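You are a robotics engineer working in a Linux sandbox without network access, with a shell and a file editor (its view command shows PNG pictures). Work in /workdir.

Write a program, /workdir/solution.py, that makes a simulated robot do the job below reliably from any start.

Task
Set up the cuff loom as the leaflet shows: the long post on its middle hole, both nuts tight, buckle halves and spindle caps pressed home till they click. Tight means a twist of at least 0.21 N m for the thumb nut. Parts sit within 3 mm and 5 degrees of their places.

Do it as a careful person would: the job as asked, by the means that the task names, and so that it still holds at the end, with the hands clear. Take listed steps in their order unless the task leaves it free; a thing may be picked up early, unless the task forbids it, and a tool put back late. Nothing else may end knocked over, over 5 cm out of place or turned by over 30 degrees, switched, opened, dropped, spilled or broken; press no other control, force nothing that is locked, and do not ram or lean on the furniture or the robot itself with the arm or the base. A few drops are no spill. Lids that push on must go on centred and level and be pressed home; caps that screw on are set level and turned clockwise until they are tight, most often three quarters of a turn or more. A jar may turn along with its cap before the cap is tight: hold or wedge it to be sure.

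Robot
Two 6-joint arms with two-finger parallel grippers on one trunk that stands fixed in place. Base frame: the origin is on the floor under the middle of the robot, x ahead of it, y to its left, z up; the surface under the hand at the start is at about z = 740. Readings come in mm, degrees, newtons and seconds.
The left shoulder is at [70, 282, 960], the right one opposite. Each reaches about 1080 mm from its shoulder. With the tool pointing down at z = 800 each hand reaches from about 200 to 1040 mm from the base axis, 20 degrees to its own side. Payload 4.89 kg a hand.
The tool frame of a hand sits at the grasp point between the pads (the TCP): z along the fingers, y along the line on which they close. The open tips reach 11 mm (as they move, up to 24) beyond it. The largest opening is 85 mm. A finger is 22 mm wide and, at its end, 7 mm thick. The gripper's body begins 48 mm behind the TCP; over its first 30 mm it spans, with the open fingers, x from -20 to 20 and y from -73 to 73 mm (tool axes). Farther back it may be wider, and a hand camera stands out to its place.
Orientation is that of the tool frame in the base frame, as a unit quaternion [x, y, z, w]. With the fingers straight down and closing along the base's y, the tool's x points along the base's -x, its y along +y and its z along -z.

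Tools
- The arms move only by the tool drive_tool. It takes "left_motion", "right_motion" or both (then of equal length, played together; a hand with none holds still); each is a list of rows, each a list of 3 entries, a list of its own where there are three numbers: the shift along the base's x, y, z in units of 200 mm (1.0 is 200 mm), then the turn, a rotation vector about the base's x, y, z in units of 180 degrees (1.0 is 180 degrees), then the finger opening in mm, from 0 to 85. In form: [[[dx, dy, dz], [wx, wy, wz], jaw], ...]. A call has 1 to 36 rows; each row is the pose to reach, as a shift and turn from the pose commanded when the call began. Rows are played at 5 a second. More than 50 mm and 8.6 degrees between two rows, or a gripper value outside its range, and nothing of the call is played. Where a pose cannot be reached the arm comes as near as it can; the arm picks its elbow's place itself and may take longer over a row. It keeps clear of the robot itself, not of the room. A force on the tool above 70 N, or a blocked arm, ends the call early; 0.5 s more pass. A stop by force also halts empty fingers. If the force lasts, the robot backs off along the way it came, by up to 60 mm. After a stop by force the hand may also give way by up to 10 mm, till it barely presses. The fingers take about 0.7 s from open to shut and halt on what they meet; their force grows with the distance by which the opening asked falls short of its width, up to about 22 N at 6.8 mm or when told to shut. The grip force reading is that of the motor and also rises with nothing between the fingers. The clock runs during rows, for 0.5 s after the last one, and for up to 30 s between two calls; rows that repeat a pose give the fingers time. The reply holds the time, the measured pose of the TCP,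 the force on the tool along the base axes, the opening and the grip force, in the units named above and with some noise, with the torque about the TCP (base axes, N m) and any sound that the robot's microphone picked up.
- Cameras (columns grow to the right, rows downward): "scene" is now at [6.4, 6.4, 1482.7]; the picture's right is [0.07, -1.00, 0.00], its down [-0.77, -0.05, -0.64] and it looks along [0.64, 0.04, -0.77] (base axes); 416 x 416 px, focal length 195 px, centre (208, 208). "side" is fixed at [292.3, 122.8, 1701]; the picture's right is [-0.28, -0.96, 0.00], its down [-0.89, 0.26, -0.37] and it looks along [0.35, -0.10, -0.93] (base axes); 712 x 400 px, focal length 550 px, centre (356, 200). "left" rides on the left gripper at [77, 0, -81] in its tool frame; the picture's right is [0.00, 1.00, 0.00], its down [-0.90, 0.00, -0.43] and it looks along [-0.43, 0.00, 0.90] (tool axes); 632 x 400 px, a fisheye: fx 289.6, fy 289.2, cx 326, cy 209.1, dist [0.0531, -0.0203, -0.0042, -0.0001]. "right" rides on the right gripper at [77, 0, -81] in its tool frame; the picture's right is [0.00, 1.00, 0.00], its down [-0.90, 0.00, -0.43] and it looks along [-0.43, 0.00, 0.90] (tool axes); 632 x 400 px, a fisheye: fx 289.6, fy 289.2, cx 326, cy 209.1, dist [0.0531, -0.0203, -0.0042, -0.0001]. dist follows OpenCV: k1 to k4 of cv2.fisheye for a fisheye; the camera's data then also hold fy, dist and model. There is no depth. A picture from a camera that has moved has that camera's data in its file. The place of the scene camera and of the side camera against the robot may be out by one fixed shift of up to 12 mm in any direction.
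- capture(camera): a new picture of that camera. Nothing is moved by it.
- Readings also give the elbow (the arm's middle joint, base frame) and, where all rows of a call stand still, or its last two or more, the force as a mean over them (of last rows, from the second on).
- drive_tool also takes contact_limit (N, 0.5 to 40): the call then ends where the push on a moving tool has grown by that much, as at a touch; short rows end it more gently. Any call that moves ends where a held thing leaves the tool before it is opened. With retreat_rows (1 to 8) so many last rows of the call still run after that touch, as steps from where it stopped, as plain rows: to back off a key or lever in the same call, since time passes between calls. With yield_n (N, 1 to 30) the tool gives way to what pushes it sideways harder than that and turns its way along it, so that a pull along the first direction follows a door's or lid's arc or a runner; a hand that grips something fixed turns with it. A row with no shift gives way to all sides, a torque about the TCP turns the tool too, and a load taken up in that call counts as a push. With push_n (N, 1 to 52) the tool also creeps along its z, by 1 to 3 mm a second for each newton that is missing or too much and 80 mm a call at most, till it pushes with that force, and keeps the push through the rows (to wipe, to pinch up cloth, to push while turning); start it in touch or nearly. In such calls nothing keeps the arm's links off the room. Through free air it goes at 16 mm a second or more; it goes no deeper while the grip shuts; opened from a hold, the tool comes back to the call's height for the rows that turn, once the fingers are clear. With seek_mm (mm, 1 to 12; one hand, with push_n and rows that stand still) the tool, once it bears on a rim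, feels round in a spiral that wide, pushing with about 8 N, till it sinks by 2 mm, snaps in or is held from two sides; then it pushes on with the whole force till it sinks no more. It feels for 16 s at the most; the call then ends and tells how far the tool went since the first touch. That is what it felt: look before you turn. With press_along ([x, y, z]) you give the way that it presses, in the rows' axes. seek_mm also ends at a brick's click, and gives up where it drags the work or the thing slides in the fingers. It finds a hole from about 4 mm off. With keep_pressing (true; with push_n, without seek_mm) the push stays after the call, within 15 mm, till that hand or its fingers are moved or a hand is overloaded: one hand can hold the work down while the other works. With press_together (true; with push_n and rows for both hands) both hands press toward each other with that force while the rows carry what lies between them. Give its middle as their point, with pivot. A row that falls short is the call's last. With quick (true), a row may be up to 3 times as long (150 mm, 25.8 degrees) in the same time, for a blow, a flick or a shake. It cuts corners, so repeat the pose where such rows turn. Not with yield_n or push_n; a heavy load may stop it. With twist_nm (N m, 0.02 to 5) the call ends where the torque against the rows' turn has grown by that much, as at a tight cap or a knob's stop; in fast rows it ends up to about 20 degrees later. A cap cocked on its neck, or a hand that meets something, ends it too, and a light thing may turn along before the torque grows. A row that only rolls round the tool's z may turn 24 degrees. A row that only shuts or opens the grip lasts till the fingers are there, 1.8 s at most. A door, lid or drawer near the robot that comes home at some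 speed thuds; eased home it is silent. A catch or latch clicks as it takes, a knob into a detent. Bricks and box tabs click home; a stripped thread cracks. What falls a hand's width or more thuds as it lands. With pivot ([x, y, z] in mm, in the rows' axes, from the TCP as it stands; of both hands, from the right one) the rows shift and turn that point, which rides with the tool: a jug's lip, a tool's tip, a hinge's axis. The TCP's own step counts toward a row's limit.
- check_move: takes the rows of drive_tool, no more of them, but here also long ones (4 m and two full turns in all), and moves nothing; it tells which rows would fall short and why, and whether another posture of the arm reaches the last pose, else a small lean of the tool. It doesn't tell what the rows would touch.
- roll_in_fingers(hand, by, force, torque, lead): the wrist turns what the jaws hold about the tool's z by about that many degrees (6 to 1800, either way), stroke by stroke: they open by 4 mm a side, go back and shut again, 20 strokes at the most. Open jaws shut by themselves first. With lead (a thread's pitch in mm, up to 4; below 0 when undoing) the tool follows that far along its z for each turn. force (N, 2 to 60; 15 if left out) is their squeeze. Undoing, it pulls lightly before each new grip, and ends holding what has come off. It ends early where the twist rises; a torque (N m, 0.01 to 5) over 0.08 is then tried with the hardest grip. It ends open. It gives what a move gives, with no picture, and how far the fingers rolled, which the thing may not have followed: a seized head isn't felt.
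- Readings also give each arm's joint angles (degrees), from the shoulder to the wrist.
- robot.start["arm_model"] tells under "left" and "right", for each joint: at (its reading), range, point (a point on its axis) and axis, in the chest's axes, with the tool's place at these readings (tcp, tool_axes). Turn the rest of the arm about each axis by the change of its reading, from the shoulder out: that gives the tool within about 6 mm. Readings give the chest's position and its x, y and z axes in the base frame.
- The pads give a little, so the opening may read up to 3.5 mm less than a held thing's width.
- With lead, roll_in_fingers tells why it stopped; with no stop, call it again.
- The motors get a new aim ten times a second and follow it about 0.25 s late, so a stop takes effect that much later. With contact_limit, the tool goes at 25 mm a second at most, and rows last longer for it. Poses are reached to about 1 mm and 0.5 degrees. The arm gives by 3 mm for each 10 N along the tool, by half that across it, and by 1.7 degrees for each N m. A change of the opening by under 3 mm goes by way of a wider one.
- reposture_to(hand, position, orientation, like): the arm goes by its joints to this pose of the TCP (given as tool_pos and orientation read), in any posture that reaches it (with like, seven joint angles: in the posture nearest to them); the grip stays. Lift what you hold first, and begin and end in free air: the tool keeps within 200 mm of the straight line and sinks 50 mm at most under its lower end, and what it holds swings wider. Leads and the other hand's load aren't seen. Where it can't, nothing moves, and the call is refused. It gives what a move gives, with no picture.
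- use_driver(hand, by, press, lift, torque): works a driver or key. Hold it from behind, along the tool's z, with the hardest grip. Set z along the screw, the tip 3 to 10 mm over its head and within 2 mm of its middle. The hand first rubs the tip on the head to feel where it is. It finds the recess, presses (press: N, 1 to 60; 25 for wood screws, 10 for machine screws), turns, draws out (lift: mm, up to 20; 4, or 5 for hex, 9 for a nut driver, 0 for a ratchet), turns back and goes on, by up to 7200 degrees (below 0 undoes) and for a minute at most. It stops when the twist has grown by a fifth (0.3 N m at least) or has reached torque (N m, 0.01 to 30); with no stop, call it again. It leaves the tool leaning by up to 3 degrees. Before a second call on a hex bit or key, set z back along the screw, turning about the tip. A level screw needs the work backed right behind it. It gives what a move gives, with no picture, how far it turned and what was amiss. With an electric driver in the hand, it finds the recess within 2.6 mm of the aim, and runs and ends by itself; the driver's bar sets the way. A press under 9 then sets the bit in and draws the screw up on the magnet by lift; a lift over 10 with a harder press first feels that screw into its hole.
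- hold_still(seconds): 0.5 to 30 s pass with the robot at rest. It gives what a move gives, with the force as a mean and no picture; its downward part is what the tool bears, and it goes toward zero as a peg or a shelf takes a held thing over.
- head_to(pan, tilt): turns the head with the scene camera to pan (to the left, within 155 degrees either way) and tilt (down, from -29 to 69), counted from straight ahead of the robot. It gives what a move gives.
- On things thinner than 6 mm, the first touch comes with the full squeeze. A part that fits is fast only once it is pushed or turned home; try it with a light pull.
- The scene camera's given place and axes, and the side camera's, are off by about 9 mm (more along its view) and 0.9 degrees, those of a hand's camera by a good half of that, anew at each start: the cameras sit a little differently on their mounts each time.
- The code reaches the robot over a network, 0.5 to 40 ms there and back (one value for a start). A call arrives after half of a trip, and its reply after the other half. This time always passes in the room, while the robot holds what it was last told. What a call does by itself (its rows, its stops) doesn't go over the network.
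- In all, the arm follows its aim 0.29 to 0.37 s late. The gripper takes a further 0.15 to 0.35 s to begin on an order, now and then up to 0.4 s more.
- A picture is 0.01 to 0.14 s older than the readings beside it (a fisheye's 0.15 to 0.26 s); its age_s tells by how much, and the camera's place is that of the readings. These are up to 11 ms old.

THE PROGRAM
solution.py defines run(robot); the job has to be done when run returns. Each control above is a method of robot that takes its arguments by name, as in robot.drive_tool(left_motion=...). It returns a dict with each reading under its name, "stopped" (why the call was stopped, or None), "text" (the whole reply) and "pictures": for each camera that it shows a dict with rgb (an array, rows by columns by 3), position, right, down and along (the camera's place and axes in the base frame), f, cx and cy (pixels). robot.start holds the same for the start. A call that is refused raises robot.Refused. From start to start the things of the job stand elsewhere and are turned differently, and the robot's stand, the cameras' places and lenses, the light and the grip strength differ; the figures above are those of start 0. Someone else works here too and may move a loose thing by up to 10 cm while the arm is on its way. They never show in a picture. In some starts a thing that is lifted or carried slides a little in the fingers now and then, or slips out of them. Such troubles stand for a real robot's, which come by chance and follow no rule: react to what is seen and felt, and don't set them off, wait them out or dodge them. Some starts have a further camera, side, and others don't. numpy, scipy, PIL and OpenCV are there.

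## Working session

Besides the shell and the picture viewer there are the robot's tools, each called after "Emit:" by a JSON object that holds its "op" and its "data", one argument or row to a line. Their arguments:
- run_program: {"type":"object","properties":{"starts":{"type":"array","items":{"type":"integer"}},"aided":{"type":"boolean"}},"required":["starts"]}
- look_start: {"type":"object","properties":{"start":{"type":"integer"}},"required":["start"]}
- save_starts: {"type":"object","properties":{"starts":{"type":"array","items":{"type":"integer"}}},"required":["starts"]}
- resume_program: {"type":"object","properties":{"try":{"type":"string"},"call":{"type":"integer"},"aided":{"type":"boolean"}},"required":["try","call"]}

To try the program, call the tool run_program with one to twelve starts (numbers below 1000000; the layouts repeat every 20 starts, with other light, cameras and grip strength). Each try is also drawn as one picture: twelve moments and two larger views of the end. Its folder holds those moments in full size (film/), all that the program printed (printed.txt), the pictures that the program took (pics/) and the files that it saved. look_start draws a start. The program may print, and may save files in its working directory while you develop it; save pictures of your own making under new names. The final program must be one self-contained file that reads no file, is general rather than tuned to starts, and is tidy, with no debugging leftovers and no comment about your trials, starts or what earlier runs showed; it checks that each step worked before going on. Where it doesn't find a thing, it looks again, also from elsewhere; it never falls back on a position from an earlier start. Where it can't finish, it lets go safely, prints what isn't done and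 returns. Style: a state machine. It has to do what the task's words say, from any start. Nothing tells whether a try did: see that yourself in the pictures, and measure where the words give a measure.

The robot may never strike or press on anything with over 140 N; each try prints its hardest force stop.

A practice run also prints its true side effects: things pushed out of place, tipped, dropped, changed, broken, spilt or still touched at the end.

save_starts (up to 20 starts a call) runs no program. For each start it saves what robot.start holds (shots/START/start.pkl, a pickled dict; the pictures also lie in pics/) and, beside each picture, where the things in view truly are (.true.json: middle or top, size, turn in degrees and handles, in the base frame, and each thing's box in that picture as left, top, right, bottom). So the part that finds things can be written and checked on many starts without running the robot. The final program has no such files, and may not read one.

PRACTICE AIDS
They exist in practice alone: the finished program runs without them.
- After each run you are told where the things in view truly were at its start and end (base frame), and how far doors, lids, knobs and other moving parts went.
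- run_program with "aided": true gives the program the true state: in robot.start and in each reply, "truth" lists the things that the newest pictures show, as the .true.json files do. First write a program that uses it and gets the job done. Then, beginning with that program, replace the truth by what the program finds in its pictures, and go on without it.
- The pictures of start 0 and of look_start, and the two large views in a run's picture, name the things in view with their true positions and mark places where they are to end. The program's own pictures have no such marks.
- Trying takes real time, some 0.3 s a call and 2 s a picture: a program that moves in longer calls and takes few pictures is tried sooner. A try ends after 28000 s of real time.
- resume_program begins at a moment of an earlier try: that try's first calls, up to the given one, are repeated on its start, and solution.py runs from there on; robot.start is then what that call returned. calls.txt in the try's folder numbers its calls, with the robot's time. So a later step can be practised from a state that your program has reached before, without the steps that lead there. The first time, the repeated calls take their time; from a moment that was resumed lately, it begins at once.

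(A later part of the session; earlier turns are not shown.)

```bash
cd /workdir && cat src/c_shape3.py src/c_shape4.py src/e_arm.py
```

```text
# ----------------------------------------------------------------------------- the hand

def tip_reach(opening):
    """How far the finger tips stand beyond the TCP."""
    return float(np.sqrt(57.49 ** 2 - (opening / 2 - 5.7) ** 2) - 33.0)


def gripper_shape(opening):
    """Rough bodies of both fingers in the tool frame, to know what they hide."""
    shape, tip = Shape(), tip_reach(opening)
    for side in (1, -1):
        for half, inner, outer, back, front in ((11.8, -0.6, 8.5, -38, 0), (9, 7, 14.5, -45, -2),
                                                (20.5, -2, 16, -80, -35), (15, 12, 36, -80, -41),
                                                (15, 30, 50, -90, -55)):
            shape.box(-half, half, side * (opening / 2 + inner), side * (opening / 2 + outer),
                      tip + back, tip + front, "black", edges=False)
    return shape.box(-21, 21, -40, 40, -80, -38, "black", edges=False).done()


@lru_cache(maxsize=None)
def hand_points(width, opening, swept=True):
    """Points all over the hand as it opens round a width, with the room it sweeps in closing."""
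    tip, half, points = tip_reach(width), opening / 2, []
    for box in ((-11, 11, width / 2 if swept else half, half + 8, tip - 38, tip),
                (-11, 11, half, half + 14.5, tip - 38, tip - 12),
                (-20, 20, half, min(half + 36, 73), tip - 55, tip - 35),
                (-20, 20, 0, min(half + 50, 73), -80, tip - 55),
                (-45, 45, 0, 45, -200, -78), (40, 105, 0, 30, -110, -64)):
        low, high = np.array(box[::2]), np.array(box[1::2])
        spacing = 5 if high[2] > tip - 20 else 10
        steps = [np.linspace(a, b, int((b - a) / spacing) + 2) for a, b in zip(low, high)]
        grid = np.array(list(product(*steps)))
        points.append(grid[((grid == low) | (grid == high)).any(1)])
    return np.vstack([np.vstack(points) * (1, side, 1) for side in (1, -1)])
# ----------------------------------------------------------------------------- parts and holds

class Hold:
    """A way to grip a part: the tool's pose in the part's frame, and the width between the pads.

    With a `direct` hold the part can be mounted; with any other it has to be set down first.
    """

    def __init__(self, grasp, width, spare=16.0, penalty=0.0, direct=True):
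        self.grasp, self.width, self.opening = grasp, width, width + spare
        self.penalty, self.direct = penalty, direct


class Kind:
    """A sort of part.

    Upright, it is gripped across its y: `grip` is its width there and the x and z of the finger
    tips. Lying otherwise it is taken by one of the `pinches`: (point, yaw of the tool, width).
    """

    def __init__(self, name, shape, material, size, grip=(0, 0, 0), pinches=(), is_round=False,
                 reversible=False):
        self.name, self.shape, self.material, self.size = name, shape, material, size
        self.pinches, self.is_round, self.reversible = pinches, is_round, reversible
        self.turns = [Pose.flat(0, 0, 0, yaw) for yaw in range(0, 360, 10 if is_round else 360)]
        width, x, z = grip
        self.holds = [Hold(pointing_down((x, 0, z + tip_reach(width)), yaw), width, penalty=penalty)
                      for yaw, penalty in ((180, 0), (0, 3))[:1 if is_round else 2]]

    def odd_holds(self, pose):
        """Holds with a leaning tool for a part that lies so, as (turn of the part, hold).

        They are the better the more upright they let the part be set down.
        """
        for spin, (point, yaw, width), lean in product(self.turns, self.pinches, range(-180, 180, 10)):
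            for side in (0,) if self.is_round else (0, 180):
                frame = pointing_down(point, yaw + side) @ Pose(turn([0, lean, 0]))
                tool = pose @ spin @ frame
                if abs(tool.R[2, 1]) > 0.45 or tool.tilt < 120:
                    continue
                penalty = (max(0, lean - 50, -35 - lean) / 2 + abs(lean) / 15 + 10 * abs(tool.R[2, 1])
                           + ((180 - tool.tilt) / 25) ** 2)
                for across, beyond, spare in product((0, -4, 4, -7.5, 7.5), (9, 5.5, 3), (16, 8)):
                    grasp = frame @ Pose(p=(across, 0, beyond - tip_reach(width)))
                    slight = (across / 5) ** 2 + 12 / beyond + 16 / spare
                    yield spin, Hold(grasp, width, spare, penalty + slight, direct=self is SPINDLE)

    def plainest(self, pose):
        """Of the poses in which a part is the same, the most upright, with a round one's y level."""
        middle = self.shape.middle
        if self.reversible and pose.tilt > 90:
            pose = pose @ Pose().turned([180, 0, 0], middle)
        if self.is_round:
            pose = Pose(turn(heading(pose.R[:, 2]) * UP) @ turn([0, pose.tilt, 0]), pose.p)
        return pose


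class Thing:
    def __init__(self, kind, pose):
        self.kind, self.pose = kind, pose

    @property
    def middle(self):
        return self.pose(self.kind.shape.middle)

    @property
    def corners(self):
        return self.pose(self.kind.shape.corners)

    @property
    def body(self):
        return self.kind.shape, self.pose


BED = Kind("bed", bed_shape(), "metal", 220)
POST_PINCHES = [((0, 0, 28), 0, 40), ((0, 0, 14), 0, 40), ((0, 9, 26), 90, 17), ((0, -9, 26), 90, 17)]
SHORT_POST = Kind("short post", short_post_shape(), "blue", 50, (40, 0, 19.3),
                  [*POST_PINCHES, ((-30, 0, 4), 0, 40)])
LONG_POST = Kind("long post", long_post_shape(), "blue", 62, (40, 0, 19.3),
                 [*POST_PINCHES, ((-40, 0, 4), 0, 40)])
TONGUE = Kind("buckle tongue", tongue_shape(), "red", 33, (34, -13, 2),
              [((-8, 0, 6.3), 0, 34), ((-0.5, 0, 6.3), 90, 49)], reversible=True)
SOCKET = Kind("buckle socket", socket_shape(), "red", 36, (34, -31, 2),
              [((-31, 0, 6.3), 0, 34), ((-5, 0, 6.3), 0, 34), ((-22.6, 0, 6.3), 90, 45.5)], reversible=True)
NUT = Kind("thumb nut", nut_shape(), "brass", 27, (29.5, 0, 7), [((0, 0, 10), 0, 29.5)], is_round=True)
SPINDLE = Kind("spindle", spindle_shape(), "metal", 26, (8, 0, 53),
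               [((0, 0, z), 0, 8) for z in (36, 48, 60)], is_round=True)
ORANGE, GREEN = (Kind(f"{colour} bobbin", bobbin_shape(colour), colour, 54, (52, 0, 30), [((0, 0, 22), 0, 48)],
                      is_round=True, reversible=True) for colour in ("orange", "green"))
CAP = Kind("spindle cap", cap_shape(), "black", 20, (20, 0, 4), [((0, 0, 8), 0, 20)], is_round=True)
BLOCK = Kind("spindle block", block_shape(), "wood", 62)
IN_BLOCK = [Pose(p=(x, 0, 4)) for x in (-26, 26)]
# ----------------------------------------------------------------------------- arms

WRIST_RANGE, HAND_LENGTH, MOST_LEAN = 163.0, 242.0, 62.0


class Fault(Exception):
    """Something didn't go as it should; the message says what."""


class Arm:
    """One arm with its camera: its last readings, the pose it was last told (aim), ways to move."""

    def __init__(self, robot, side):
        self.robot, self.side = robot, side
        self.sign = 1.0 if side == "left" else -1.0
        self.shoulder = np.array([70.0, 282.0 * self.sign, 960.0])
        self.base = np.array([60.0, 420.0 * self.sign, 960.0])
        self.mount = Unknown(MOUNT, MOUNT_SPREAD, MOUNT)
        self.read(robot.start)
        self.jaw, self.held_width = min(self.width, 85.0), None

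    def read(self, reply, told=None):
        """Takes in a reply. The aim is the pose that was told, unless the tool is far from it."""
        self.text, self.stopped, self.width = reply["text"], reply.get("stopped"), reply[f"{self.side}_width"]
        self.aim = self.pose = Pose(Rotation.from_quat(reply[f"{self.side}_orientation"]).as_matrix(),
                                    reply[f"{self.side}_tool_pos"])
        if told:
            shift, twist = self.pose.p - told.p, turn_vector(self.pose.R @ told.R.T)
            if np.linalg.norm(shift) < 3 and np.linalg.norm(twist) < 2:
                self.aim = Pose(turn(0.15 * twist) @ told.R, told.p + 0.15 * shift)

    def view(self, reply=None):
        reply = reply or self.robot.capture(camera=self.side)
        return View(reply["pictures"][self.side], self.pose, self.width, self.mount)

    def drive(self, steps, **options):
        """Plays (pose, opening) steps in as many calls as they need. Tells if one was stopped."""
        for first in range(0, len(steps), 36):
            part, start = steps[first:first + 36], self.aim
            rows = [[((pose.p - start.p) / 200).tolist(), (turn_vector(pose.R @ start.R.T) / 180).tolist(),
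                     float(jaw)] for pose, jaw in part]
            reply = self.robot.drive_tool(**{f"{self.side}_motion": rows}, **options)
            told, self.jaw = part[-1]
            if "row's line" in reply["text"]:
                way = unit(told.p - start.p)
                told = told.shifted(way * ((reply[f"{self.side}_tool_pos"] - told.p) @ way))
            elif reply["stopped"] or "push_n" in options:
                told = None
            self.read(reply, told)
            if self.held_width and self.width < self.held_width - 5:
                raise Fault("the part slipped out of the fingers")
            if "out of reach" in self.text:
                raise Fault(f"the {self.side} hand can't reach that far")
            if self.stopped:
                if not options:
                    raise Fault(f"the {self.side} hand was stopped: {self.stopped}")
                return True
        return False

    def wrist(self, pose):
        """About how far the last joint stands from its middle at this pose."""
        return wrap(facing(pose) - 180 - heading(pose.p - HAND_LENGTH * pose.R[:, 2] - self.shoulder))

    def stretch(self, pose):
        """What share of its reach the arm needs for a pose."""
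        x, y, z = pose.p - HAND_LENGTH * pose.R[:, 2] - self.base
        return np.hypot(x, y) / (np.hypot(np.sqrt(817 ** 2 - z ** 2) + 100, 133) - 10)

    def strain(self, pose, swing=0.0):
        """How awkward it is to work at a pose and to rise from it; infinite if it can't be done."""
        lean, stretch = 180 - pose.tilt, self.stretch(pose.shifted(100 * UP))
        wrist = (abs(self.wrist(pose)) + swing + lean / 2) / WRIST_RANGE
        if max(stretch, wrist, lean / MOST_LEAN) > 1 or pose.p[0] - HAND_LENGTH * pose.R[0, 2] < 250:
            return np.inf
        return 3 * stretch ** 6 + wrist ** 4 + max(0.0, -self.sign * pose.p[1] - 100) / 100

    def within_reach(self, pose):
        """A pose drawn toward the arm's base as far as need be."""
        while self.stretch(pose) > 1:
            pose = pose.shifted(5 * unit((self.base - pose.p) * (1, 1, 0)))
        return pose

    def line(self, start, end, jaw, step=40.0, twist=8.0):
        """Steps along a straight line, turning the way that keeps the wrist within its range."""
        shift, spin = end.p - start.p, wrap(facing(end) - facing(start))
        spin += 360 * round((self.wrist(end) - self.wrist(start) + wrap(
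            heading(end.p - self.shoulder) - heading(start.p - self.shoulder)) - spin) / 360)
        lean = turn_vector(start.R.T @ turn(-spin * UP) @ end.R)
        angle = abs(spin) + np.linalg.norm(lean)
        count = int(max(1, np.ceil(np.linalg.norm(shift) / step), np.ceil(angle / twist)))
        return [(Pose(turn(spin * t * UP) @ start.R @ turn(lean * t), start.p + shift * t), jaw)
                for t in np.arange(1, count + 1) / count]

    def move(self, *targets, jaw=None, step=40.0, twist=8.0, rest=1, **options):
        """Goes through poses, each with the step given or as (pose, its own step)."""
        jaw, steps, at = self.jaw if jaw is None else jaw, [], self.aim
        for target in targets:
            pose, length = target if isinstance(target, tuple) else (target, step)
            steps += self.line(at, pose, jaw, length, twist)
            at = pose
        return self.drive(steps + steps[-1:] * rest, **options)

    def travel(self, goal, jaw=None):
        """Goes to a pose at the higher of both ends' levels, crossing and turning near the robot."""
        def corner(pose, x):
            point = np.array([x, pose.p[1], level])
            swing = heading(point - self.shoulder) - heading(pose.p - self.shoulder)
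            return self.within_reach(Pose(turn(swing * UP) @ pose.R, point))
        start = self.aim
        level = max(start.p[2], goal.p[2]) + 25 * distance(start.R[2], goal.R[2])
        x = min(start.p[0], goal.p[0])
        self.move(corner(start, start.p[0]), corner(start, x), corner(goal, x), corner(goal, goal.p[0]), goal,
                  jaw=jaw, step=30 if self.held_width else 40, rest=2)

    def rise(self, height):
        self.move(self.aim.at_height(max(height, self.aim.p[2])), step=20)

    def grip(self, jaw):
        self.held_width = None
        self.drive([(self.aim, jaw)])

    def park(self):
        goal = pointing_down((430, 540 * self.sign, 1000), 180)
        if distance(self.aim.p, goal.p) > 20:
            self.travel(goal)
```

```bash
cd /workdir && cat src/d_view.py src/d_view2.py
```

```text
# ----------------------------------------------------------------------------- pictures

MOUNT = Pose(turn([0, -25.42, 0]) @ turn([0, 0, 90]), (77.0, 0.0, -81.0))
MOUNT_SPREAD = (4, 4, 6, 0.6, 0.6, 0.6)

# Lowest hue, highest hue and least saturation of each coloured material.
TINTS = {"red": (-25, 7, 0.33), "orange": (7, 27, 0.42), "wood": (22, 43, 0.25),
         "brass": (36, 66, 0.42), "green": (85, 140, 0.18), "blue": (200, 240, 0.40)}


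class View:
    """One picture of a hand camera. `mount` is that camera's place on the tool, an Unknown."""

    def __init__(self, picture, tool, opening, mount):
        self.rgb = np.asarray(picture["rgb"])
        self.tool, self.mount = tool, mount
        self.focal = np.array([picture["f"], picture.get("fy", picture["f"])], float)
        self.centre = np.array([picture["cx"], picture["cy"]], float)
        self.dist = np.array(picture["dist"], float)
        self.gripper = (gripper_shape(opening), tool)
        self.colour = self.balanced()
        self.masks = {}

    def balanced(self):
        """The picture scaled so that the grey of the table has no tint and a value of 160."""
        image = self.rgb.astype(np.float32)
        pixels = image[::4, ::4].reshape(-1, 3)
        light = pixels.mean(1)
        grey = pixels[(light > 70) & (light < 235) & (np.ptp(pixels, axis=1) < 0.25 * light)]
        if len(grey) < 100:
            return image
        tint = np.median(grey / grey.mean(1, keepdims=True), axis=0)
        return image * (160.0 / np.median(grey.mean(1)) / tint).astype(np.float32)

    @property
    def camera(self):
        return self.tool @ self.mount.pose

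    def bend(self, angle):
        square, k = angle * angle, self.dist
        return 1 + square * (k[0] + square * (k[1] + square * (k[2] + square * k[3])))

    def pixels(self, local):
        """Pixels of points given in the camera's frame."""
        across = np.maximum(np.hypot(local[..., 0], local[..., 1]), 1e-9)
        angle = np.minimum(np.arctan2(across, local[..., 2]), 1.5)
        scale = angle * self.bend(angle) / across
        return local[..., :2] * scale[..., None] * self.focal + self.centre

    def project(self, points):
        return self.pixels(self.camera.inv()(points))

    def rays(self, pixels):
        """Directions in the base frame along which pixels look."""
        flat = (np.asarray(pixels, float) - self.centre) / self.focal
        across = np.maximum(np.linalg.norm(flat, axis=-1), 1e-9)
        angle = across
        for _ in range(5):
            angle = across / self.bend(angle)
        local = np.concatenate([flat * (np.sin(angle) / across)[..., None],
                                np.cos(angle)[..., None]], -1)
        return local @ self.camera.R.T

    def on_level(self, pixels, z):
        rays, origin = self.rays(pixels), self.camera.p
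        return origin + rays * ((z - origin[2]) / np.minimum(rays[..., 2], -1e-3))[..., None]

    def inside(self, pixels, margin=3):
        rows, columns = self.rgb.shape[:2]
        return ((pixels[..., 0] > margin) & (pixels[..., 0] < columns - 1 - margin)
                & (pixels[..., 1] > margin) & (pixels[..., 1] < rows - 1 - margin)
                & (np.linalg.norm((pixels - self.centre) / self.focal, axis=-1) < 1.04))

    def sample(self, image, pixels, interpolation=cv2.INTER_LINEAR):
        pixels = pixels.astype(np.float32)
        return cv2.remap(image, pixels[..., 0], pixels[..., 1], interpolation)

    def cast(self, shape, pose, rays):
        return shape.cast(pose.inv()(self.camera.p), rays @ pose.R)

    def first_met(self, bodies, rays):
        """How far each ray goes till it meets one of the bodies, and the material there."""
        depth, material = np.full(len(rays), np.inf), np.full(len(rays), -1)
        for body in bodies:
            its_depth, its_material = self.cast(*body, rays)
            depth, material = np.minimum(depth, its_depth), np.where(its_depth < depth, its_material, material)
        return depth, material

    def mask(self, name):
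        """The pixels of a material, of the bare "table", or all that are "clear" of the hand."""
        if name not in self.masks:
            self.masks[name] = self.clear() if name == "clear" else self.coloured(name)
        return self.masks[name]

    def clear(self):
        rows, columns = self.rgb.shape[:2]
        grid = np.stack(np.meshgrid(np.arange(1.5, columns, 4), np.arange(1.5, rows, 4)), -1)
        open_ = self.cast(*self.gripper, self.rays(grid).reshape(-1, 3))[1] < 0
        clear = (self.inside(grid) & open_.reshape(grid.shape[:2])).astype(np.float32)
        return cv2.resize(clear, (columns, rows)) > 0.8

    def coloured(self, name):
        hue, saturation, value = cv2.split(cv2.cvtColor(self.colour, cv2.COLOR_RGB2HSV))
        if name in TINTS:
            low, high, least = TINTS[name]
            found = ((hue - low) % 360 < high - low) & (saturation > least) & (value > 35)
        else:
            small = np.where(self.mask("clear"), np.minimum(value, 255), 160)[::4, ::4]
            around = cv2.resize(cv2.medianBlur(small.astype(np.uint8), 41), value.shape[::-1])
            if name == "black":
                found = (value < np.minimum(0.66 * around, 105)) & (saturation < 0.4)
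            else:
                rough = cv2.morphologyEx(cv2.blur(value, (2, 2)), cv2.MORPH_GRADIENT, np.ones((3, 3)))
                found = (saturation < 0.12) & (rough < 16) & (value > 85) & (value < 205)
        return found & self.mask("clear")

    def draw(self, image, corner, shape, pose, solids, shades):
        """Paints solids of a shape, the farthest first, into a window of the picture."""
        corners = np.round((self.project(pose(shape.corners)) - corner) * 8).astype(np.int32)
        depth = np.linalg.norm(pose(shape.middles) - self.camera.p, axis=1)
        for i in sorted(solids, key=lambda i: -depth[i]):
            outline = cv2.convexHull(corners[shape.starts[i]:shape.starts[i + 1]])
            cv2.fillConvexPoly(image, outline, shades[i], shift=3)

    def overlap(self, kind, pose, others=()):
        """How well a part at a pose covers its colour's patch.

        Gives the pixels in both, the pixels in either, and the pixel shift that would centre it.
        """
        shape, material, eye = kind.shape, MATERIALS.index(kind.material), self.camera.p
        middle, outline = pose(shape.middle), self.project(pose(shape.corners))
        margin = int(2 + 8 * self.focal[0] / distance(middle, eye))
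        low = np.maximum(outline.min(0).astype(int) - margin, 0)
        high = np.minimum(outline.max(0).astype(int) + margin, self.rgb.shape[1::-1])
        if (high - low < 3).any():
            return 0, 0, np.zeros(2)
        image, window = np.zeros((high - low)[::-1], np.uint8), np.s_[low[1]:high[1], low[0]:high[0]]
        shades = [1 if solid[2] == material else 2 for solid in shape.solids]
        self.draw(image, low, shape, pose, range(len(shades)), shades)
        whole = (image == 1).sum()
        for other, place in others:
            solids = other.in_the_way(*place.inv()([eye, middle]), material)
            if solids:
                self.draw(image, low, other, place, solids, [2] * len(other.solids))
        clear = self.mask("clear")[window] & (image != 2)
        model = (image == 1) & clear
        if model.sum() <= 0.3 * whole:
            return 0, 0, np.zeros(2)
        around = cv2.dilate(model.astype(np.uint8), np.ones((2 * margin + 1,) * 2)) > 0
        patch = self.mask(kind.material)[window] & clear & around
        shift = np.argwhere(patch).mean(0) - np.argwhere(model).mean(0) if patch.any() else np.zeros(2)
        return int((model & patch).sum()), int((model | patch).sum()), shift[::-1]
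# ----------------------------------------------------------------------------- edge fitting

class Edges:
    """The edges of a shape that a view should show, and where the picture has them."""

    def __init__(self, view, shape, pose, reach, others=()):
        self.view = view
        pixels = view.project(pose(shape.points))
        eye = pose.inv()(view.camera.p)
        depth = np.linalg.norm(shape.points - eye, axis=1)
        rays = (shape.points - eye) / depth[:, None]
        shown = np.einsum("nfk,nk->nf", shape.faces, rays) < 0
        outline = shown[:, 0] != shown[:, 1]
        crease = shown.all(1) & ~shape.smooth & (shape.material == METAL)
        index = np.flatnonzero(np.where(shape.is_hole, shown[:, 0], outline | crease) & view.inside(pixels))
        index = index[shape.cast(eye, rays[index])[0] > depth[index] - 0.25]

        along = view.project(pose(shape.points[index] + 0.1 * shape.tangents[index])) - pixels[index]
        normal = unit(along)[:, ::-1] * (1, -1)
        outward = view.project(pose(shape.points[index] + 0.1 * shape.faces[index].sum(1)))
        normal *= np.where(((outward - pixels[index]) * normal).sum(1) < 0, -1, 1)[:, None]
        keep, materials = np.linalg.norm(along, axis=1) > 0.03, []
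        for step, beyond in ((-1.5, 0), (2.0, 30)):
            beside = view.rays(pixels[index] + step * normal)
            own_depth, own = view.cast(shape, pose, beside)
            other_depth, other = view.first_met(others, beside)
            materials.append(np.where(other_depth < own_depth, other, own))
            keep &= other_depth > depth[index] - 3
            keep &= view.cast(*view.gripper, beside)[0] > depth[index] + beyond
        (inner, outer), own = materials, shape.material[index]
        plain = shape.is_hole[index] | ((own == METAL) & ((outer == METAL) | (outer < 0)))
        keep &= plain | ((inner == own) & (outer != own))

        self.points, self.normal = shape.rounded(index[keep], rays[index[keep]]), normal[keep]
        self.search(view.project(pose(self.points)), (MIX[own] - MIX[outer])[keep], plain[keep], reach)

    def search(self, pixels, mix, plain, reach):
        """Looks across each edge for the steepest change of the right kind."""
        self.found, self.weight = pixels, np.zeros(len(pixels))
        if not len(pixels):
            return
        steps = np.arange(-np.ceil(reach) - 1.5, np.ceil(reach) + 1.6, 0.5)
        line = pixels[:, None] + steps[None, :, None] * self.normal[:, None]
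        beside = 0.8 * self.normal[:, None, ::-1] * (1, -1)
        profile = sum(self.view.sample(self.view.colour, line + k * beside, cv2.INTER_CUBIC)
                      for k in (-1, 0, 1)) / 3
        change = (profile[:, :-4] + profile[:, 1:-3] - profile[:, 3:-1] - profile[:, 4:]) / 2
        steep = np.where(plain[:, None], np.linalg.norm(change, axis=2) / 1.7,
                         np.einsum("nsc,nc->ns", change, mix))
        steps = steps[2:-2]
        peak = (steep[:, 1:-1] >= steep[:, :-2]) & (steep[:, 1:-1] > steep[:, 2:])
        merit = peak * np.maximum(steep[:, 1:-1], 0) * np.exp(-(steps[1:-1] / reach) ** 2)
        best, rows = merit.argmax(1) + 1, np.arange(len(pixels))
        before, top, after = (steep[rows, best + k] for k in (-1, 0, 1))
        offset = steps[best] + 0.25 * (before - after) / np.minimum(before - 2 * top + after, -1e-6)
        good = (merit.max(1) > 0) & (top > 4)
        self.found = pixels + np.where(good, offset, 0)[:, None] * self.normal
        self.weight = np.where(good, np.minimum(top / 20, 1), 0)

    def misses(self, pose, mount):
        """Pixels by which the edges of the shape at this pose miss those found."""
        local = ((self.view.tool @ mount).inv() @ pose)(self.points)
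        return ((self.view.pixels(local) - self.found) * self.normal).sum(1)


def solve(sightings, unknowns, reach):
    """Moves the unknowns (things' poses, cameras' mounts) so that edges meet those found.

    `sightings` pairs Edges with the Unknown of their thing. Gives the share of edges that meet.
    """
    columns = [(unknown, i) for unknown in unknowns for i in unknown.free]
    weight = np.concatenate([edges.weight for edges, _ in sightings])
    if (weight > 0).sum() < 8:
        return 0.0
    miss, slopes = [], []
    for edges, thing in sightings:
        mount = edges.view.mount
        miss.append(edges.misses(thing.pose, mount.pose))
        slopes.append(np.zeros((len(edges.weight), len(columns))))
        for k, (unknown, i) in enumerate(columns):
            if unknown in (thing, mount):
                poses = [u.moved(0.01 * np.eye(6)[i]) if u is unknown else u.pose for u in (thing, mount)]
                slopes[-1][:, k] = (edges.misses(*poses) - miss[-1]) * 100
    miss, slopes = np.concatenate(miss), np.vstack(slopes)
    prior = np.array([2.0 / unknown.spread[i] ** 2 for unknown, i in columns])
    values, step = np.array([unknown.values[i] for unknown, i in columns]), np.zeros(len(columns))
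    for soft in np.array([1, 0.7, 0.5, 0.35, 0.25, 0.25]) * reach:
        weighted = slopes.T * weight / (1 + ((miss + slopes @ step) / soft) ** 2)
        step = -np.linalg.solve(weighted @ slopes + np.diag(prior), weighted @ miss + prior * values)
    for (unknown, i), amount in zip(columns, step):
        unknown.move(amount * np.eye(6)[i])
    return float(np.mean((np.abs(miss + slopes @ step) < 1.0) & (weight > 0)))


def fit(views, shape, pose, spread, reaches=(4, 2, 2), frame=None, others=()):
    """Moves a shape till its edges lie on the pictures'. Gives the pose and the share that do."""
    thing, share = Unknown(pose, spread, frame), 0.0
    for reach in reaches:
        share = solve([(Edges(view, shape, thing.pose, reach, others), thing) for view in views],
                      [thing], reach)
    return thing.pose, share
```

```bash
cd /workdir && cat src/d_view3.py src/f_bench.py
```

```text
# ----------------------------------------------------------------------------- finding things

TABLE = 740.0
AREA = np.array([[200.0, -620.0], [1060.0, 620.0]])
ON_TABLE, ANYHOW = (10, 10, 0, 0, 0, 10), (5, 5, 5, 6, 6, 6)
RESTS = ((0, 0, 0), (0, 35, 0), (0, -35, 0), (0, 80, 0), (0, -140, 0), (0, 180, 0), (90, 0, 0), (-90, 0, 0))


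def near(bodies, point, reach):
    return [(shape, pose) for shape, pose in bodies
            if distance(pose(shape.middle), point) < reach + shape.radius]


def showing(views, point, reach=600.0):
    """The views that have a point in their frame, not too far off, the nearest first."""
    views = sorted(views, key=lambda view: distance(point, view.camera.p))
    return [view for view in views if view.inside(view.project(point)) and distance(point, view.camera.p) < reach]


def likeness(views, kind, pose, others=()):
    """The share of overlap between a part and its colour's patches, over all views."""
    both, either = np.array([view.overlap(kind, pose, others)[:2] for view in views]).T
    if not either.any():
        return 0.0
    return float(np.average(both / np.maximum(either, 1), weights=np.sqrt(either)))


def patches(views, kind, others):
    """Where unknown things of a part's colour and about its size may lie, as (spot, view)."""
    found = []
    for view in views:
        mask = cv2.morphologyEx(view.mask(kind.material).astype(np.uint8), cv2.MORPH_CLOSE, np.ones((3, 3)))
        _, _, stats, middles = cv2.connectedComponentsWithStats(mask)
        spots = view.on_level(middles, TABLE + 10)
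        depth = np.linalg.norm(spots - view.camera.p, axis=1)
        width = np.sqrt(stats[:, 4]) * depth / view.focal[0]
        keep = ((stats[:, 4] > 25) & (width > 0.35 * kind.size) & (width < 1.9 * kind.size)
                & (spots[:, :2] > AREA[0]).all(1) & (spots[:, :2] < AREA[1]).all(1)
                & (view.first_met(others, view.rays(middles))[1] != MATERIALS.index(kind.material)))
        found += [(-depth[i], spots[i], view) for i in np.flatnonzero(keep)]
    return [(spot, view) for _, spot, view in best_first(found)]


def centred(views, kind, pose, others=(), level=True):
    """Shifts a part onto its colour's patches, on its level or freely."""
    for _ in range(2):
        middle = pose(kind.shape.middle)
        stiffness, pull = np.diag([1e-3, 1e-3, 1e6 if level else 0.02]), np.zeros(3)
        for view in views:
            ray = view.rays(view.project(middle) + view.overlap(kind, pose, others)[2])
            across = np.eye(3) - np.outer(ray, ray)
            stiffness, pull = stiffness + across, pull + across @ (view.camera.p - middle)
        pose = pose.shifted(np.linalg.solve(stiffness, pull))
    return pose


def settle(views, kind, pose, others=(), spread=ON_TABLE, reaches=(4, 2, 2), frame=None):
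    """Fits a part that lies about at a pose. Gives its merit (0 to 1) and its pose."""
    frame, others = frame or Pose(p=pose(kind.shape.middle)), near(others, pose.p, 150)
    pose, share = fit(views, kind.shape, pose, spread, reaches, frame, others)
    if kind.material == "metal":
        return share, pose
    return 0.7 * likeness(views, kind, pose, others) + 0.3 * share, pose


def guesses(views, kind, point, rests, others, level):
    """The ways in which a part may lie with its middle near a point, as (likeness, pose)."""
    found = []
    for rest in rests:
        for yaw in range(0, 360, 360 if kind.is_round and rest[1] % 180 == rest[0] else 15):
            attitude = turn(yaw * UP) @ turn(rest)
            pose = centred(views, kind, Pose(attitude, point - attitude @ kind.shape.middle), others, level)
            found.append((likeness(views, kind, pose, others), pose))
    return best_first(found)


def standing(views, kinds, others=(), calibrated=True):
    """Where the views may show parts of one colour upright on the table, as (merit, thing).

    Once the cameras are calibrated, all views that have the place in frame must agree on its pose.
    """
    found = []
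    for spot, view in patches(views, kinds[0], others):
        claims = [merit for merit, thing in found if distance(thing.middle, spot) < thing.kind.size]
        if max(claims, default=0) > 0.8 or len(claims) > 8 * len(kinds):
            continue
        around, seeing = near(others, spot, 150), showing(views, spot)[:6] or [view]
        for kind in kinds:
            point = view.on_level(view.project(spot), TABLE + kind.shape.middle[2])
            for alike, pose in guesses([view], kind, point, RESTS[:1], around, level=True)[:3]:
                if alike < 0.45:
                    break
                merit, pose = settle([view], kind, pose, around)
                if not calibrated:
                    merit = (merit + np.mean([likeness([other], kind, centred([other], kind, pose)) or 0.5
                                              for other in seeing])) / 2
                elif merit > 0.45 and len(seeing) > 1:
                    merit, pose = settle(seeing, kind, centred(seeing, kind, pose, around), around)
                found.append((merit, Thing(kind, pose)))
    return ranked(found)


def in_space(views, kind, spot, view):
    """The point on a view's ray to a spot at which most views show a part's colour, if they do."""
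    points = np.array([view.on_level(view.project(spot), z) for z in TABLE + np.arange(5, 90, 3)])
    shares = []
    for other in views:
        blur = kind.size / 6 * other.focal[0] / distance(spot, other.camera.p)
        colour, clear = (other.sample(cv2.GaussianBlur(other.mask(name).astype(np.float32), (0, 0), blur),
                                      other.project(points[None]))[0] for name in (kind.material, "clear"))
        shares.append(colour + 0.4 * (1 - clear))
    score = np.mean(shares, axis=0) - (points[:, 2] - TABLE) / 1000
    return points[score.argmax()] if score.max() > 0.35 else None


def climb(views, kind, alike, pose, others):
    """Turns a part step by step so that it covers its colour's patches better."""
    for angle in (16, 16, 8, 8, 4, 4):
        for axis in np.vstack([np.eye(3), -np.eye(3)]):
            trial = centred(views, kind, pose.turned(angle * axis, pose(kind.shape.middle)), others, level=False)
            alike, pose = best_first([(alike, pose), (likeness(views, kind, trial, others), trial)])[0]
    return pose


def tumbled(views, kind, others):
    """Where the views may show a part in any attitude and on top of anything, as (merit, thing)."""
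    found, tried = [], []
    for spot, view in patches(views, kind, others):
        seeing = showing(views, spot)[:3]
        point = in_space(seeing, kind, spot, view) if len(seeing) > 1 else None
        if point is None or any(distance(point, other) < 0.6 * kind.size for other in tried):
            continue
        tried.append(point)
        around, starts = near(others, point, 100), []
        for alike, pose in guesses(seeing, kind, point, RESTS, around, level=False):
            pose = kind.plainest(pose)
            if alike > 0.4 and len(starts) < 5 and all(distance(pose.R, other.R) > 0.8 for other in starts):
                starts.append(pose)
                merit, pose = settle(seeing, kind, climb(seeing, kind, alike, pose, around), around, ANYHOW)
                found.append((merit, Thing(kind, kind.plainest(pose))))
    return found


def ranked(found):
    """The best of each group of candidates that claim the same place, best first."""
    best = []
    for merit, thing in best_first(found):
        if all(distance(thing.middle, other.middle) > 0.4 * (thing.kind.size + other.kind.size)
               for _, other in best):
            best.append((merit, thing))
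    return best


def edge_map(views, low, high, z, step):
    """The directions of the edges that the views show on a level, as doubled-angle vectors."""
    x, y = np.meshgrid(*(np.arange(low[k], high[k], step / 2) for k in (0, 1)))
    grid = np.stack([x, y, np.full_like(x, z)], -1)
    total, count = np.zeros(x.shape, np.complex64), np.zeros(x.shape, np.float32)
    for view in views:
        pixels = view.project(grid)
        grey = cv2.GaussianBlur(view.sample(view.colour.mean(2), pixels), (0, 0), 0.8)
        slope = (cv2.Sobel(grey, -1, 1, 0) + 1j * cv2.Sobel(grey, -1, 0, 1)) / 8
        seen = cv2.erode(view.sample(view.mask("clear").astype(np.float32), pixels), np.ones((5, 5)))
        seen *= (350 / np.linalg.norm(grid - view.camera.p, axis=2)) ** 3
        total += seen * slope ** 2 / (np.abs(slope) ** 2 + 20)
        count += seen
    total /= count + 0.2
    return cv2.GaussianBlur(np.dstack([total.real, total.imag]), (0, 0), 2.0)[::2, ::2]


def match_outline(edges, low, step, points, tangents, yaws):
    """Slides an outline over an edge map. Gives its best place for each yaw, best first."""
    half, best = int(np.linalg.norm(points[:, :2], axis=1).max() / step) + 2, []
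    edges = cv2.copyMakeBorder(edges, half, half, half, half, cv2.BORDER_CONSTANT)
    for yaw in yaws:
        frame = Pose.flat(0, 0, 0, yaw)
        cells = np.round(frame(points)[:, :2] / step).astype(int) + half
        along = frame(tangents)
        across = -(along[:, 0] + 1j * along[:, 1]) ** 2
        outline = np.zeros((2 * half + 1, 2 * half + 1, 2), np.float32)
        outline[cells[:, 1], cells[:, 0]] = np.c_[across.real, across.imag]
        _, score, _, cell = cv2.minMaxLoc(cv2.matchTemplate(edges, outline, cv2.TM_CCORR))
        best.append((score / np.linalg.norm(outline, axis=2).sum(),
                     Pose.flat(*(low + step * np.array(cell)), TABLE, yaw)))
    return best_first(best)


def bed_in(views, others, step=3.0):
    """The bed's pose and the share of its edges that the views bear out."""
    bed = BED.shape
    top = (np.abs(bed.points[:, 2] - BED_TOP) < 5) & (bed.faces[:, :, 2].max(1) > 0.9) & ~bed.is_hole
    top &= np.hypot(np.abs(bed.points[:, 0] + 10) - 175, bed.points[:, 1]) > 6
    edges = edge_map(views, *AREA, TABLE + BED_TOP, step)
    pose = match_outline(edges, AREA[0], step, bed.points[top], bed.tangents[top], range(0, 360, 2))[0][1]
    fits = [fit(views, bed, pose @ Pose.flat(0, 0, 0, flip), ON_TABLE, (5, 3, 2), others=others)
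            for flip in (0, 180)]
    return max(fits, key=lambda entry: entry[1])


def calibrate(views, things):
    """Finds how the cameras sit on the hands, from things that stood still for all the views."""
    unknowns = {thing: Unknown(thing.pose, (20, 20, 0, 0, 0, 0 if thing.kind.is_round else 20))
                for thing in things}
    pairs, sightings = [], []
    for thing in things:
        for view in showing(views, thing.middle, 520):
            merit, pose = settle([view], thing.kind, centred([view], thing.kind, thing.pose))
            if merit > 0.7:
                pairs.append((view, thing))
                sightings.append((Edges(view, thing.kind.shape, pose, 2), unknowns[thing]))
    everything = [*unknowns.values(), *{id(view.mount): view.mount for view in views}.values()]
    for reach in (12, 3, 2, 2) if pairs else ():
        if reach == 2:
            sightings = [(Edges(view, *thing.body, reach, [t.body for t in things if t is not thing]),
                          unknowns[thing]) for view, thing in pairs]
        solve(sightings, everything, reach)
        for thing in things:
            thing.pose = unknowns[thing].pose
# ----------------------------------------------------------------------------- the table

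CLEAR, BLOCKED = 840.0, 60.0
GROUPS = ((SHORT_POST, LONG_POST), (ORANGE,), (GREEN,), (TONGUE, SOCKET), (NUT, NUT), (CAP, CAP))


class Relief:
    """How high things stand over each spot of the table, once for each margin round them."""

    CELL, MARGINS, COSTS = 1.5, (0, 1, 3, 5, 8), (BLOCKED, 12, 5, 2, 0.7, 0)
    GRID = np.dstack(np.broadcast_arrays(*np.meshgrid(*(np.arange(*ends, 1.5) for ends in AREA.T)), TABLE))

    def __init__(self, bodies, ground=0.0):
        heights = (self.GRID[..., 2] + ground).astype(np.float32)
        solids = [pose(solid[3]) for shape, pose in bodies for solid in shape.solids]
        for corners in sorted(solids, key=lambda corners: corners[:, 2].max()):
            cv2.fillConvexPoly(heights, cv2.convexHull(self.cells(corners)), float(corners[:, 2].max()))
        discs = [cv2.getStructuringElement(cv2.MORPH_ELLIPSE, (2 * margin + 1,) * 2) for margin in self.MARGINS]
        self.heights = np.dstack([cv2.dilate(heights, disc) for disc in discs])

    def cells(self, points):
        cells = np.round((points[:, :2] - AREA[0]) / self.CELL)
        return np.clip(cells, 0, np.subtract(self.GRID.shape[1::-1], 1)).astype(np.int32)

    def gaps(self, points):
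        """For each margin, by how much the points stay above everything."""
        x, y = self.cells(points).T
        return (points[:, 2:] - self.heights[y, x]).min(0)

    def cost(self, points):
        gaps = self.gaps(points)
        return self.COSTS[(gaps > 0.7).sum()] + max(0.0, -gaps[0])


class Bench:
    """What is known of the things on the table, and ways to look at them."""

    def __init__(self, arms):
        self.arms, self.bed, self.block, self.clutter = arms, None, None, None
        self.loose, self.mounted = [], []

    def bodies(self, *without):
        things = (*self.loose, *self.mounted, self.block, self.bed)
        return [thing.body for thing in things if thing and thing not in without]

    def use(self, arm):
        """Makes room for an arm."""
        for other in self.arms:
            if other is not arm:
                other.park()

    def overview(self, x=600.0):
        """Pictures of the whole table from high up."""
        views = []
        for arm in self.arms:
            self.use(arm)
            for y in (150, 440):
                arm.travel(arm.within_reach(pointing_down((x, y * arm.sign, 1030), 90 * arm.sign)), jaw=85)
                views.append(arm.view())
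        return views

    def circle(self, arm, point, stations):
        """Pictures of a point from stations round it, each (yaw, height, distance back)."""
        self.use(arm)
        views = []
        for yaw, z, back in stations:
            pose = pointing_down((*point[:2], z), yaw)
            arm.travel(arm.within_reach(pose.shifted(-back * pose.R[:, 0])), jaw=85)
            views.append(arm.view())
        return views

    def look_round(self, spot):
        """Pictures of a spot from high enough to touch nothing that may stand there."""
        arm = cheapest((distance(arm.base[:2], spot[:2]) + 0.3 * distance(arm.aim.p, spot), arm)
                       for arm in self.arms)[1]
        point = np.clip(spot[:2], (340, -560), (780, 560))
        return self.circle(arm, point, ((120, 925, 10), (180, 925, 20), (240, 925, 10)))

    def pick_out(self, views, groups, least, calibrated=True):
        """The best candidates for the parts of each group."""
        things = []
        for group in groups:
            wanted, others = list(group), [thing.body for thing in things]
            for merit, thing in standing(views, list(dict.fromkeys(group)), others, calibrated):
                if merit > least and thing.kind in wanted:
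                    wanted.remove(thing.kind)
                    things.append(thing)
        return things

    def survey(self, views):
        """Calibrates both cameras on parts seen from far and near, and finds the bed and the parts."""
        self.loose, self.bed, self.block = [], None, None
        views = views + self.overview()
        anchors, close = self.pick_out(views, GROUPS[:4], 0.62, calibrated=False), []
        if not anchors:
            raise Fault("none of the parts is in sight")
        for arm in self.arms[::-1]:
            anchor = cheapest((distance(thing.middle[:2], (520, 200 * arm.sign)) - 6 * thing.kind.shape.middle[2],
                               thing) for thing in anchors)[1]
            close += [(view, anchor) for view in
                      self.circle(arm, anchor.middle, ((180, 930, 60), (105, 860, 15), (255, 860, 15)))]
        views = views + [view for view, _ in close]
        calibrate(views, anchors)
        if any(likeness([view], anchor.kind, anchor.pose) < 0.7 for view, anchor in close):
            raise Fault("the close pictures don't show the parts where the overview did")
        self.loose = self.pick_out(views, GROUPS, 0.68)
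        calibrate(views, self.loose)
        if not self.find_bed(views):
            raise Fault("the bed isn't in sight")
        self.find_block(views)
        self.find_clutter(views)

    def move_bed(self, pose):
        for thing in self.mounted:
            thing.pose = pose @ self.bed.pose.inv() @ thing.pose
        self.bed = self.bed or Thing(BED, pose)
        self.bed.pose = pose

    def find_bed(self, views, others=()):
        """Looks for the bed all over the table. Tells whether it was found."""
        pose, share = bed_in(views, [*self.bodies(self.bed, *self.mounted), *others])
        if share > 0.55:
            self.move_bed(pose)
        return share > 0.55

    def check_bed(self, views, others=()):
        """Measures the bed again where it was. Tells whether it's still there."""
        pose, share = fit(views, *self.bed.body, (1.5, 1.5, 0, 0, 0, 0.4), (5, 3, 2),
                          others=[*self.bodies(self.bed), *others])
        if share > 0.5:
            self.move_bed(pose)
        return share > 0.5

    def find_block(self, views):
        """The block is the wooden thing near the bed in which two spindles stand."""
        best, others = 0.9, self.bodies()
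        for merit, block in standing(views, [BLOCK], others):
            seeing = showing(views, block.middle) or views
            fits = [settle(seeing, SPINDLE, block.pose @ place, others, (1, 1, 0, 0, 0, 0), (3, 2))
                    for place in IN_BLOCK]
            merit += np.mean([share for share, _ in fits]) - distance(block.middle, self.bed.middle) / 1000
            if merit > best:
                best, self.block, spindles = merit, block, [Thing(SPINDLE, pose) for _, pose in fits]
        if self.block:
            self.loose += spindles

    def find_clutter(self, views):
        """Notes where no picture shows the bare table, though no known thing is there."""
        bare = np.max([view.sample(view.mask("table").astype(np.uint8), view.project(Relief.GRID))
                       for view in views], axis=0)
        unknown = Relief(self.bodies()).heights[..., -1] <= TABLE
        self.clutter = Relief([], 40.0 * (unknown & (cv2.medianBlur(bare, 9) == 0)))

    def candidates(self, views, kind):
        """Where the views may show a missing part, best first, as (merit, thing).

        A part must rest on something, and is less likely where there was clutter all along.
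        """
        others = self.bodies()
        found = standing(views, [kind], others) if kind is not SPINDLE else []
        if all(merit < 0.8 for merit, _ in found):
            found += tumbled(views, kind, others) if kind is not SPINDLE else []
        relief, rated = Relief(others), []
        for merit, thing in found:
            gaps = relief.gaps(thing.pose(kind.shape.points))
            merit -= np.clip((gaps[2] - 2) / 30, 0, 0.3) + np.clip((TABLE - 2 - thing.corners[:, 2].min()) / 30, 0, 0.3)
            rated.append((merit - 0.08 * (self.clutter.gaps(thing.middle[None] * (1, 1, 0))[0] < -TABLE), thing))
        return ranked(rated)
```

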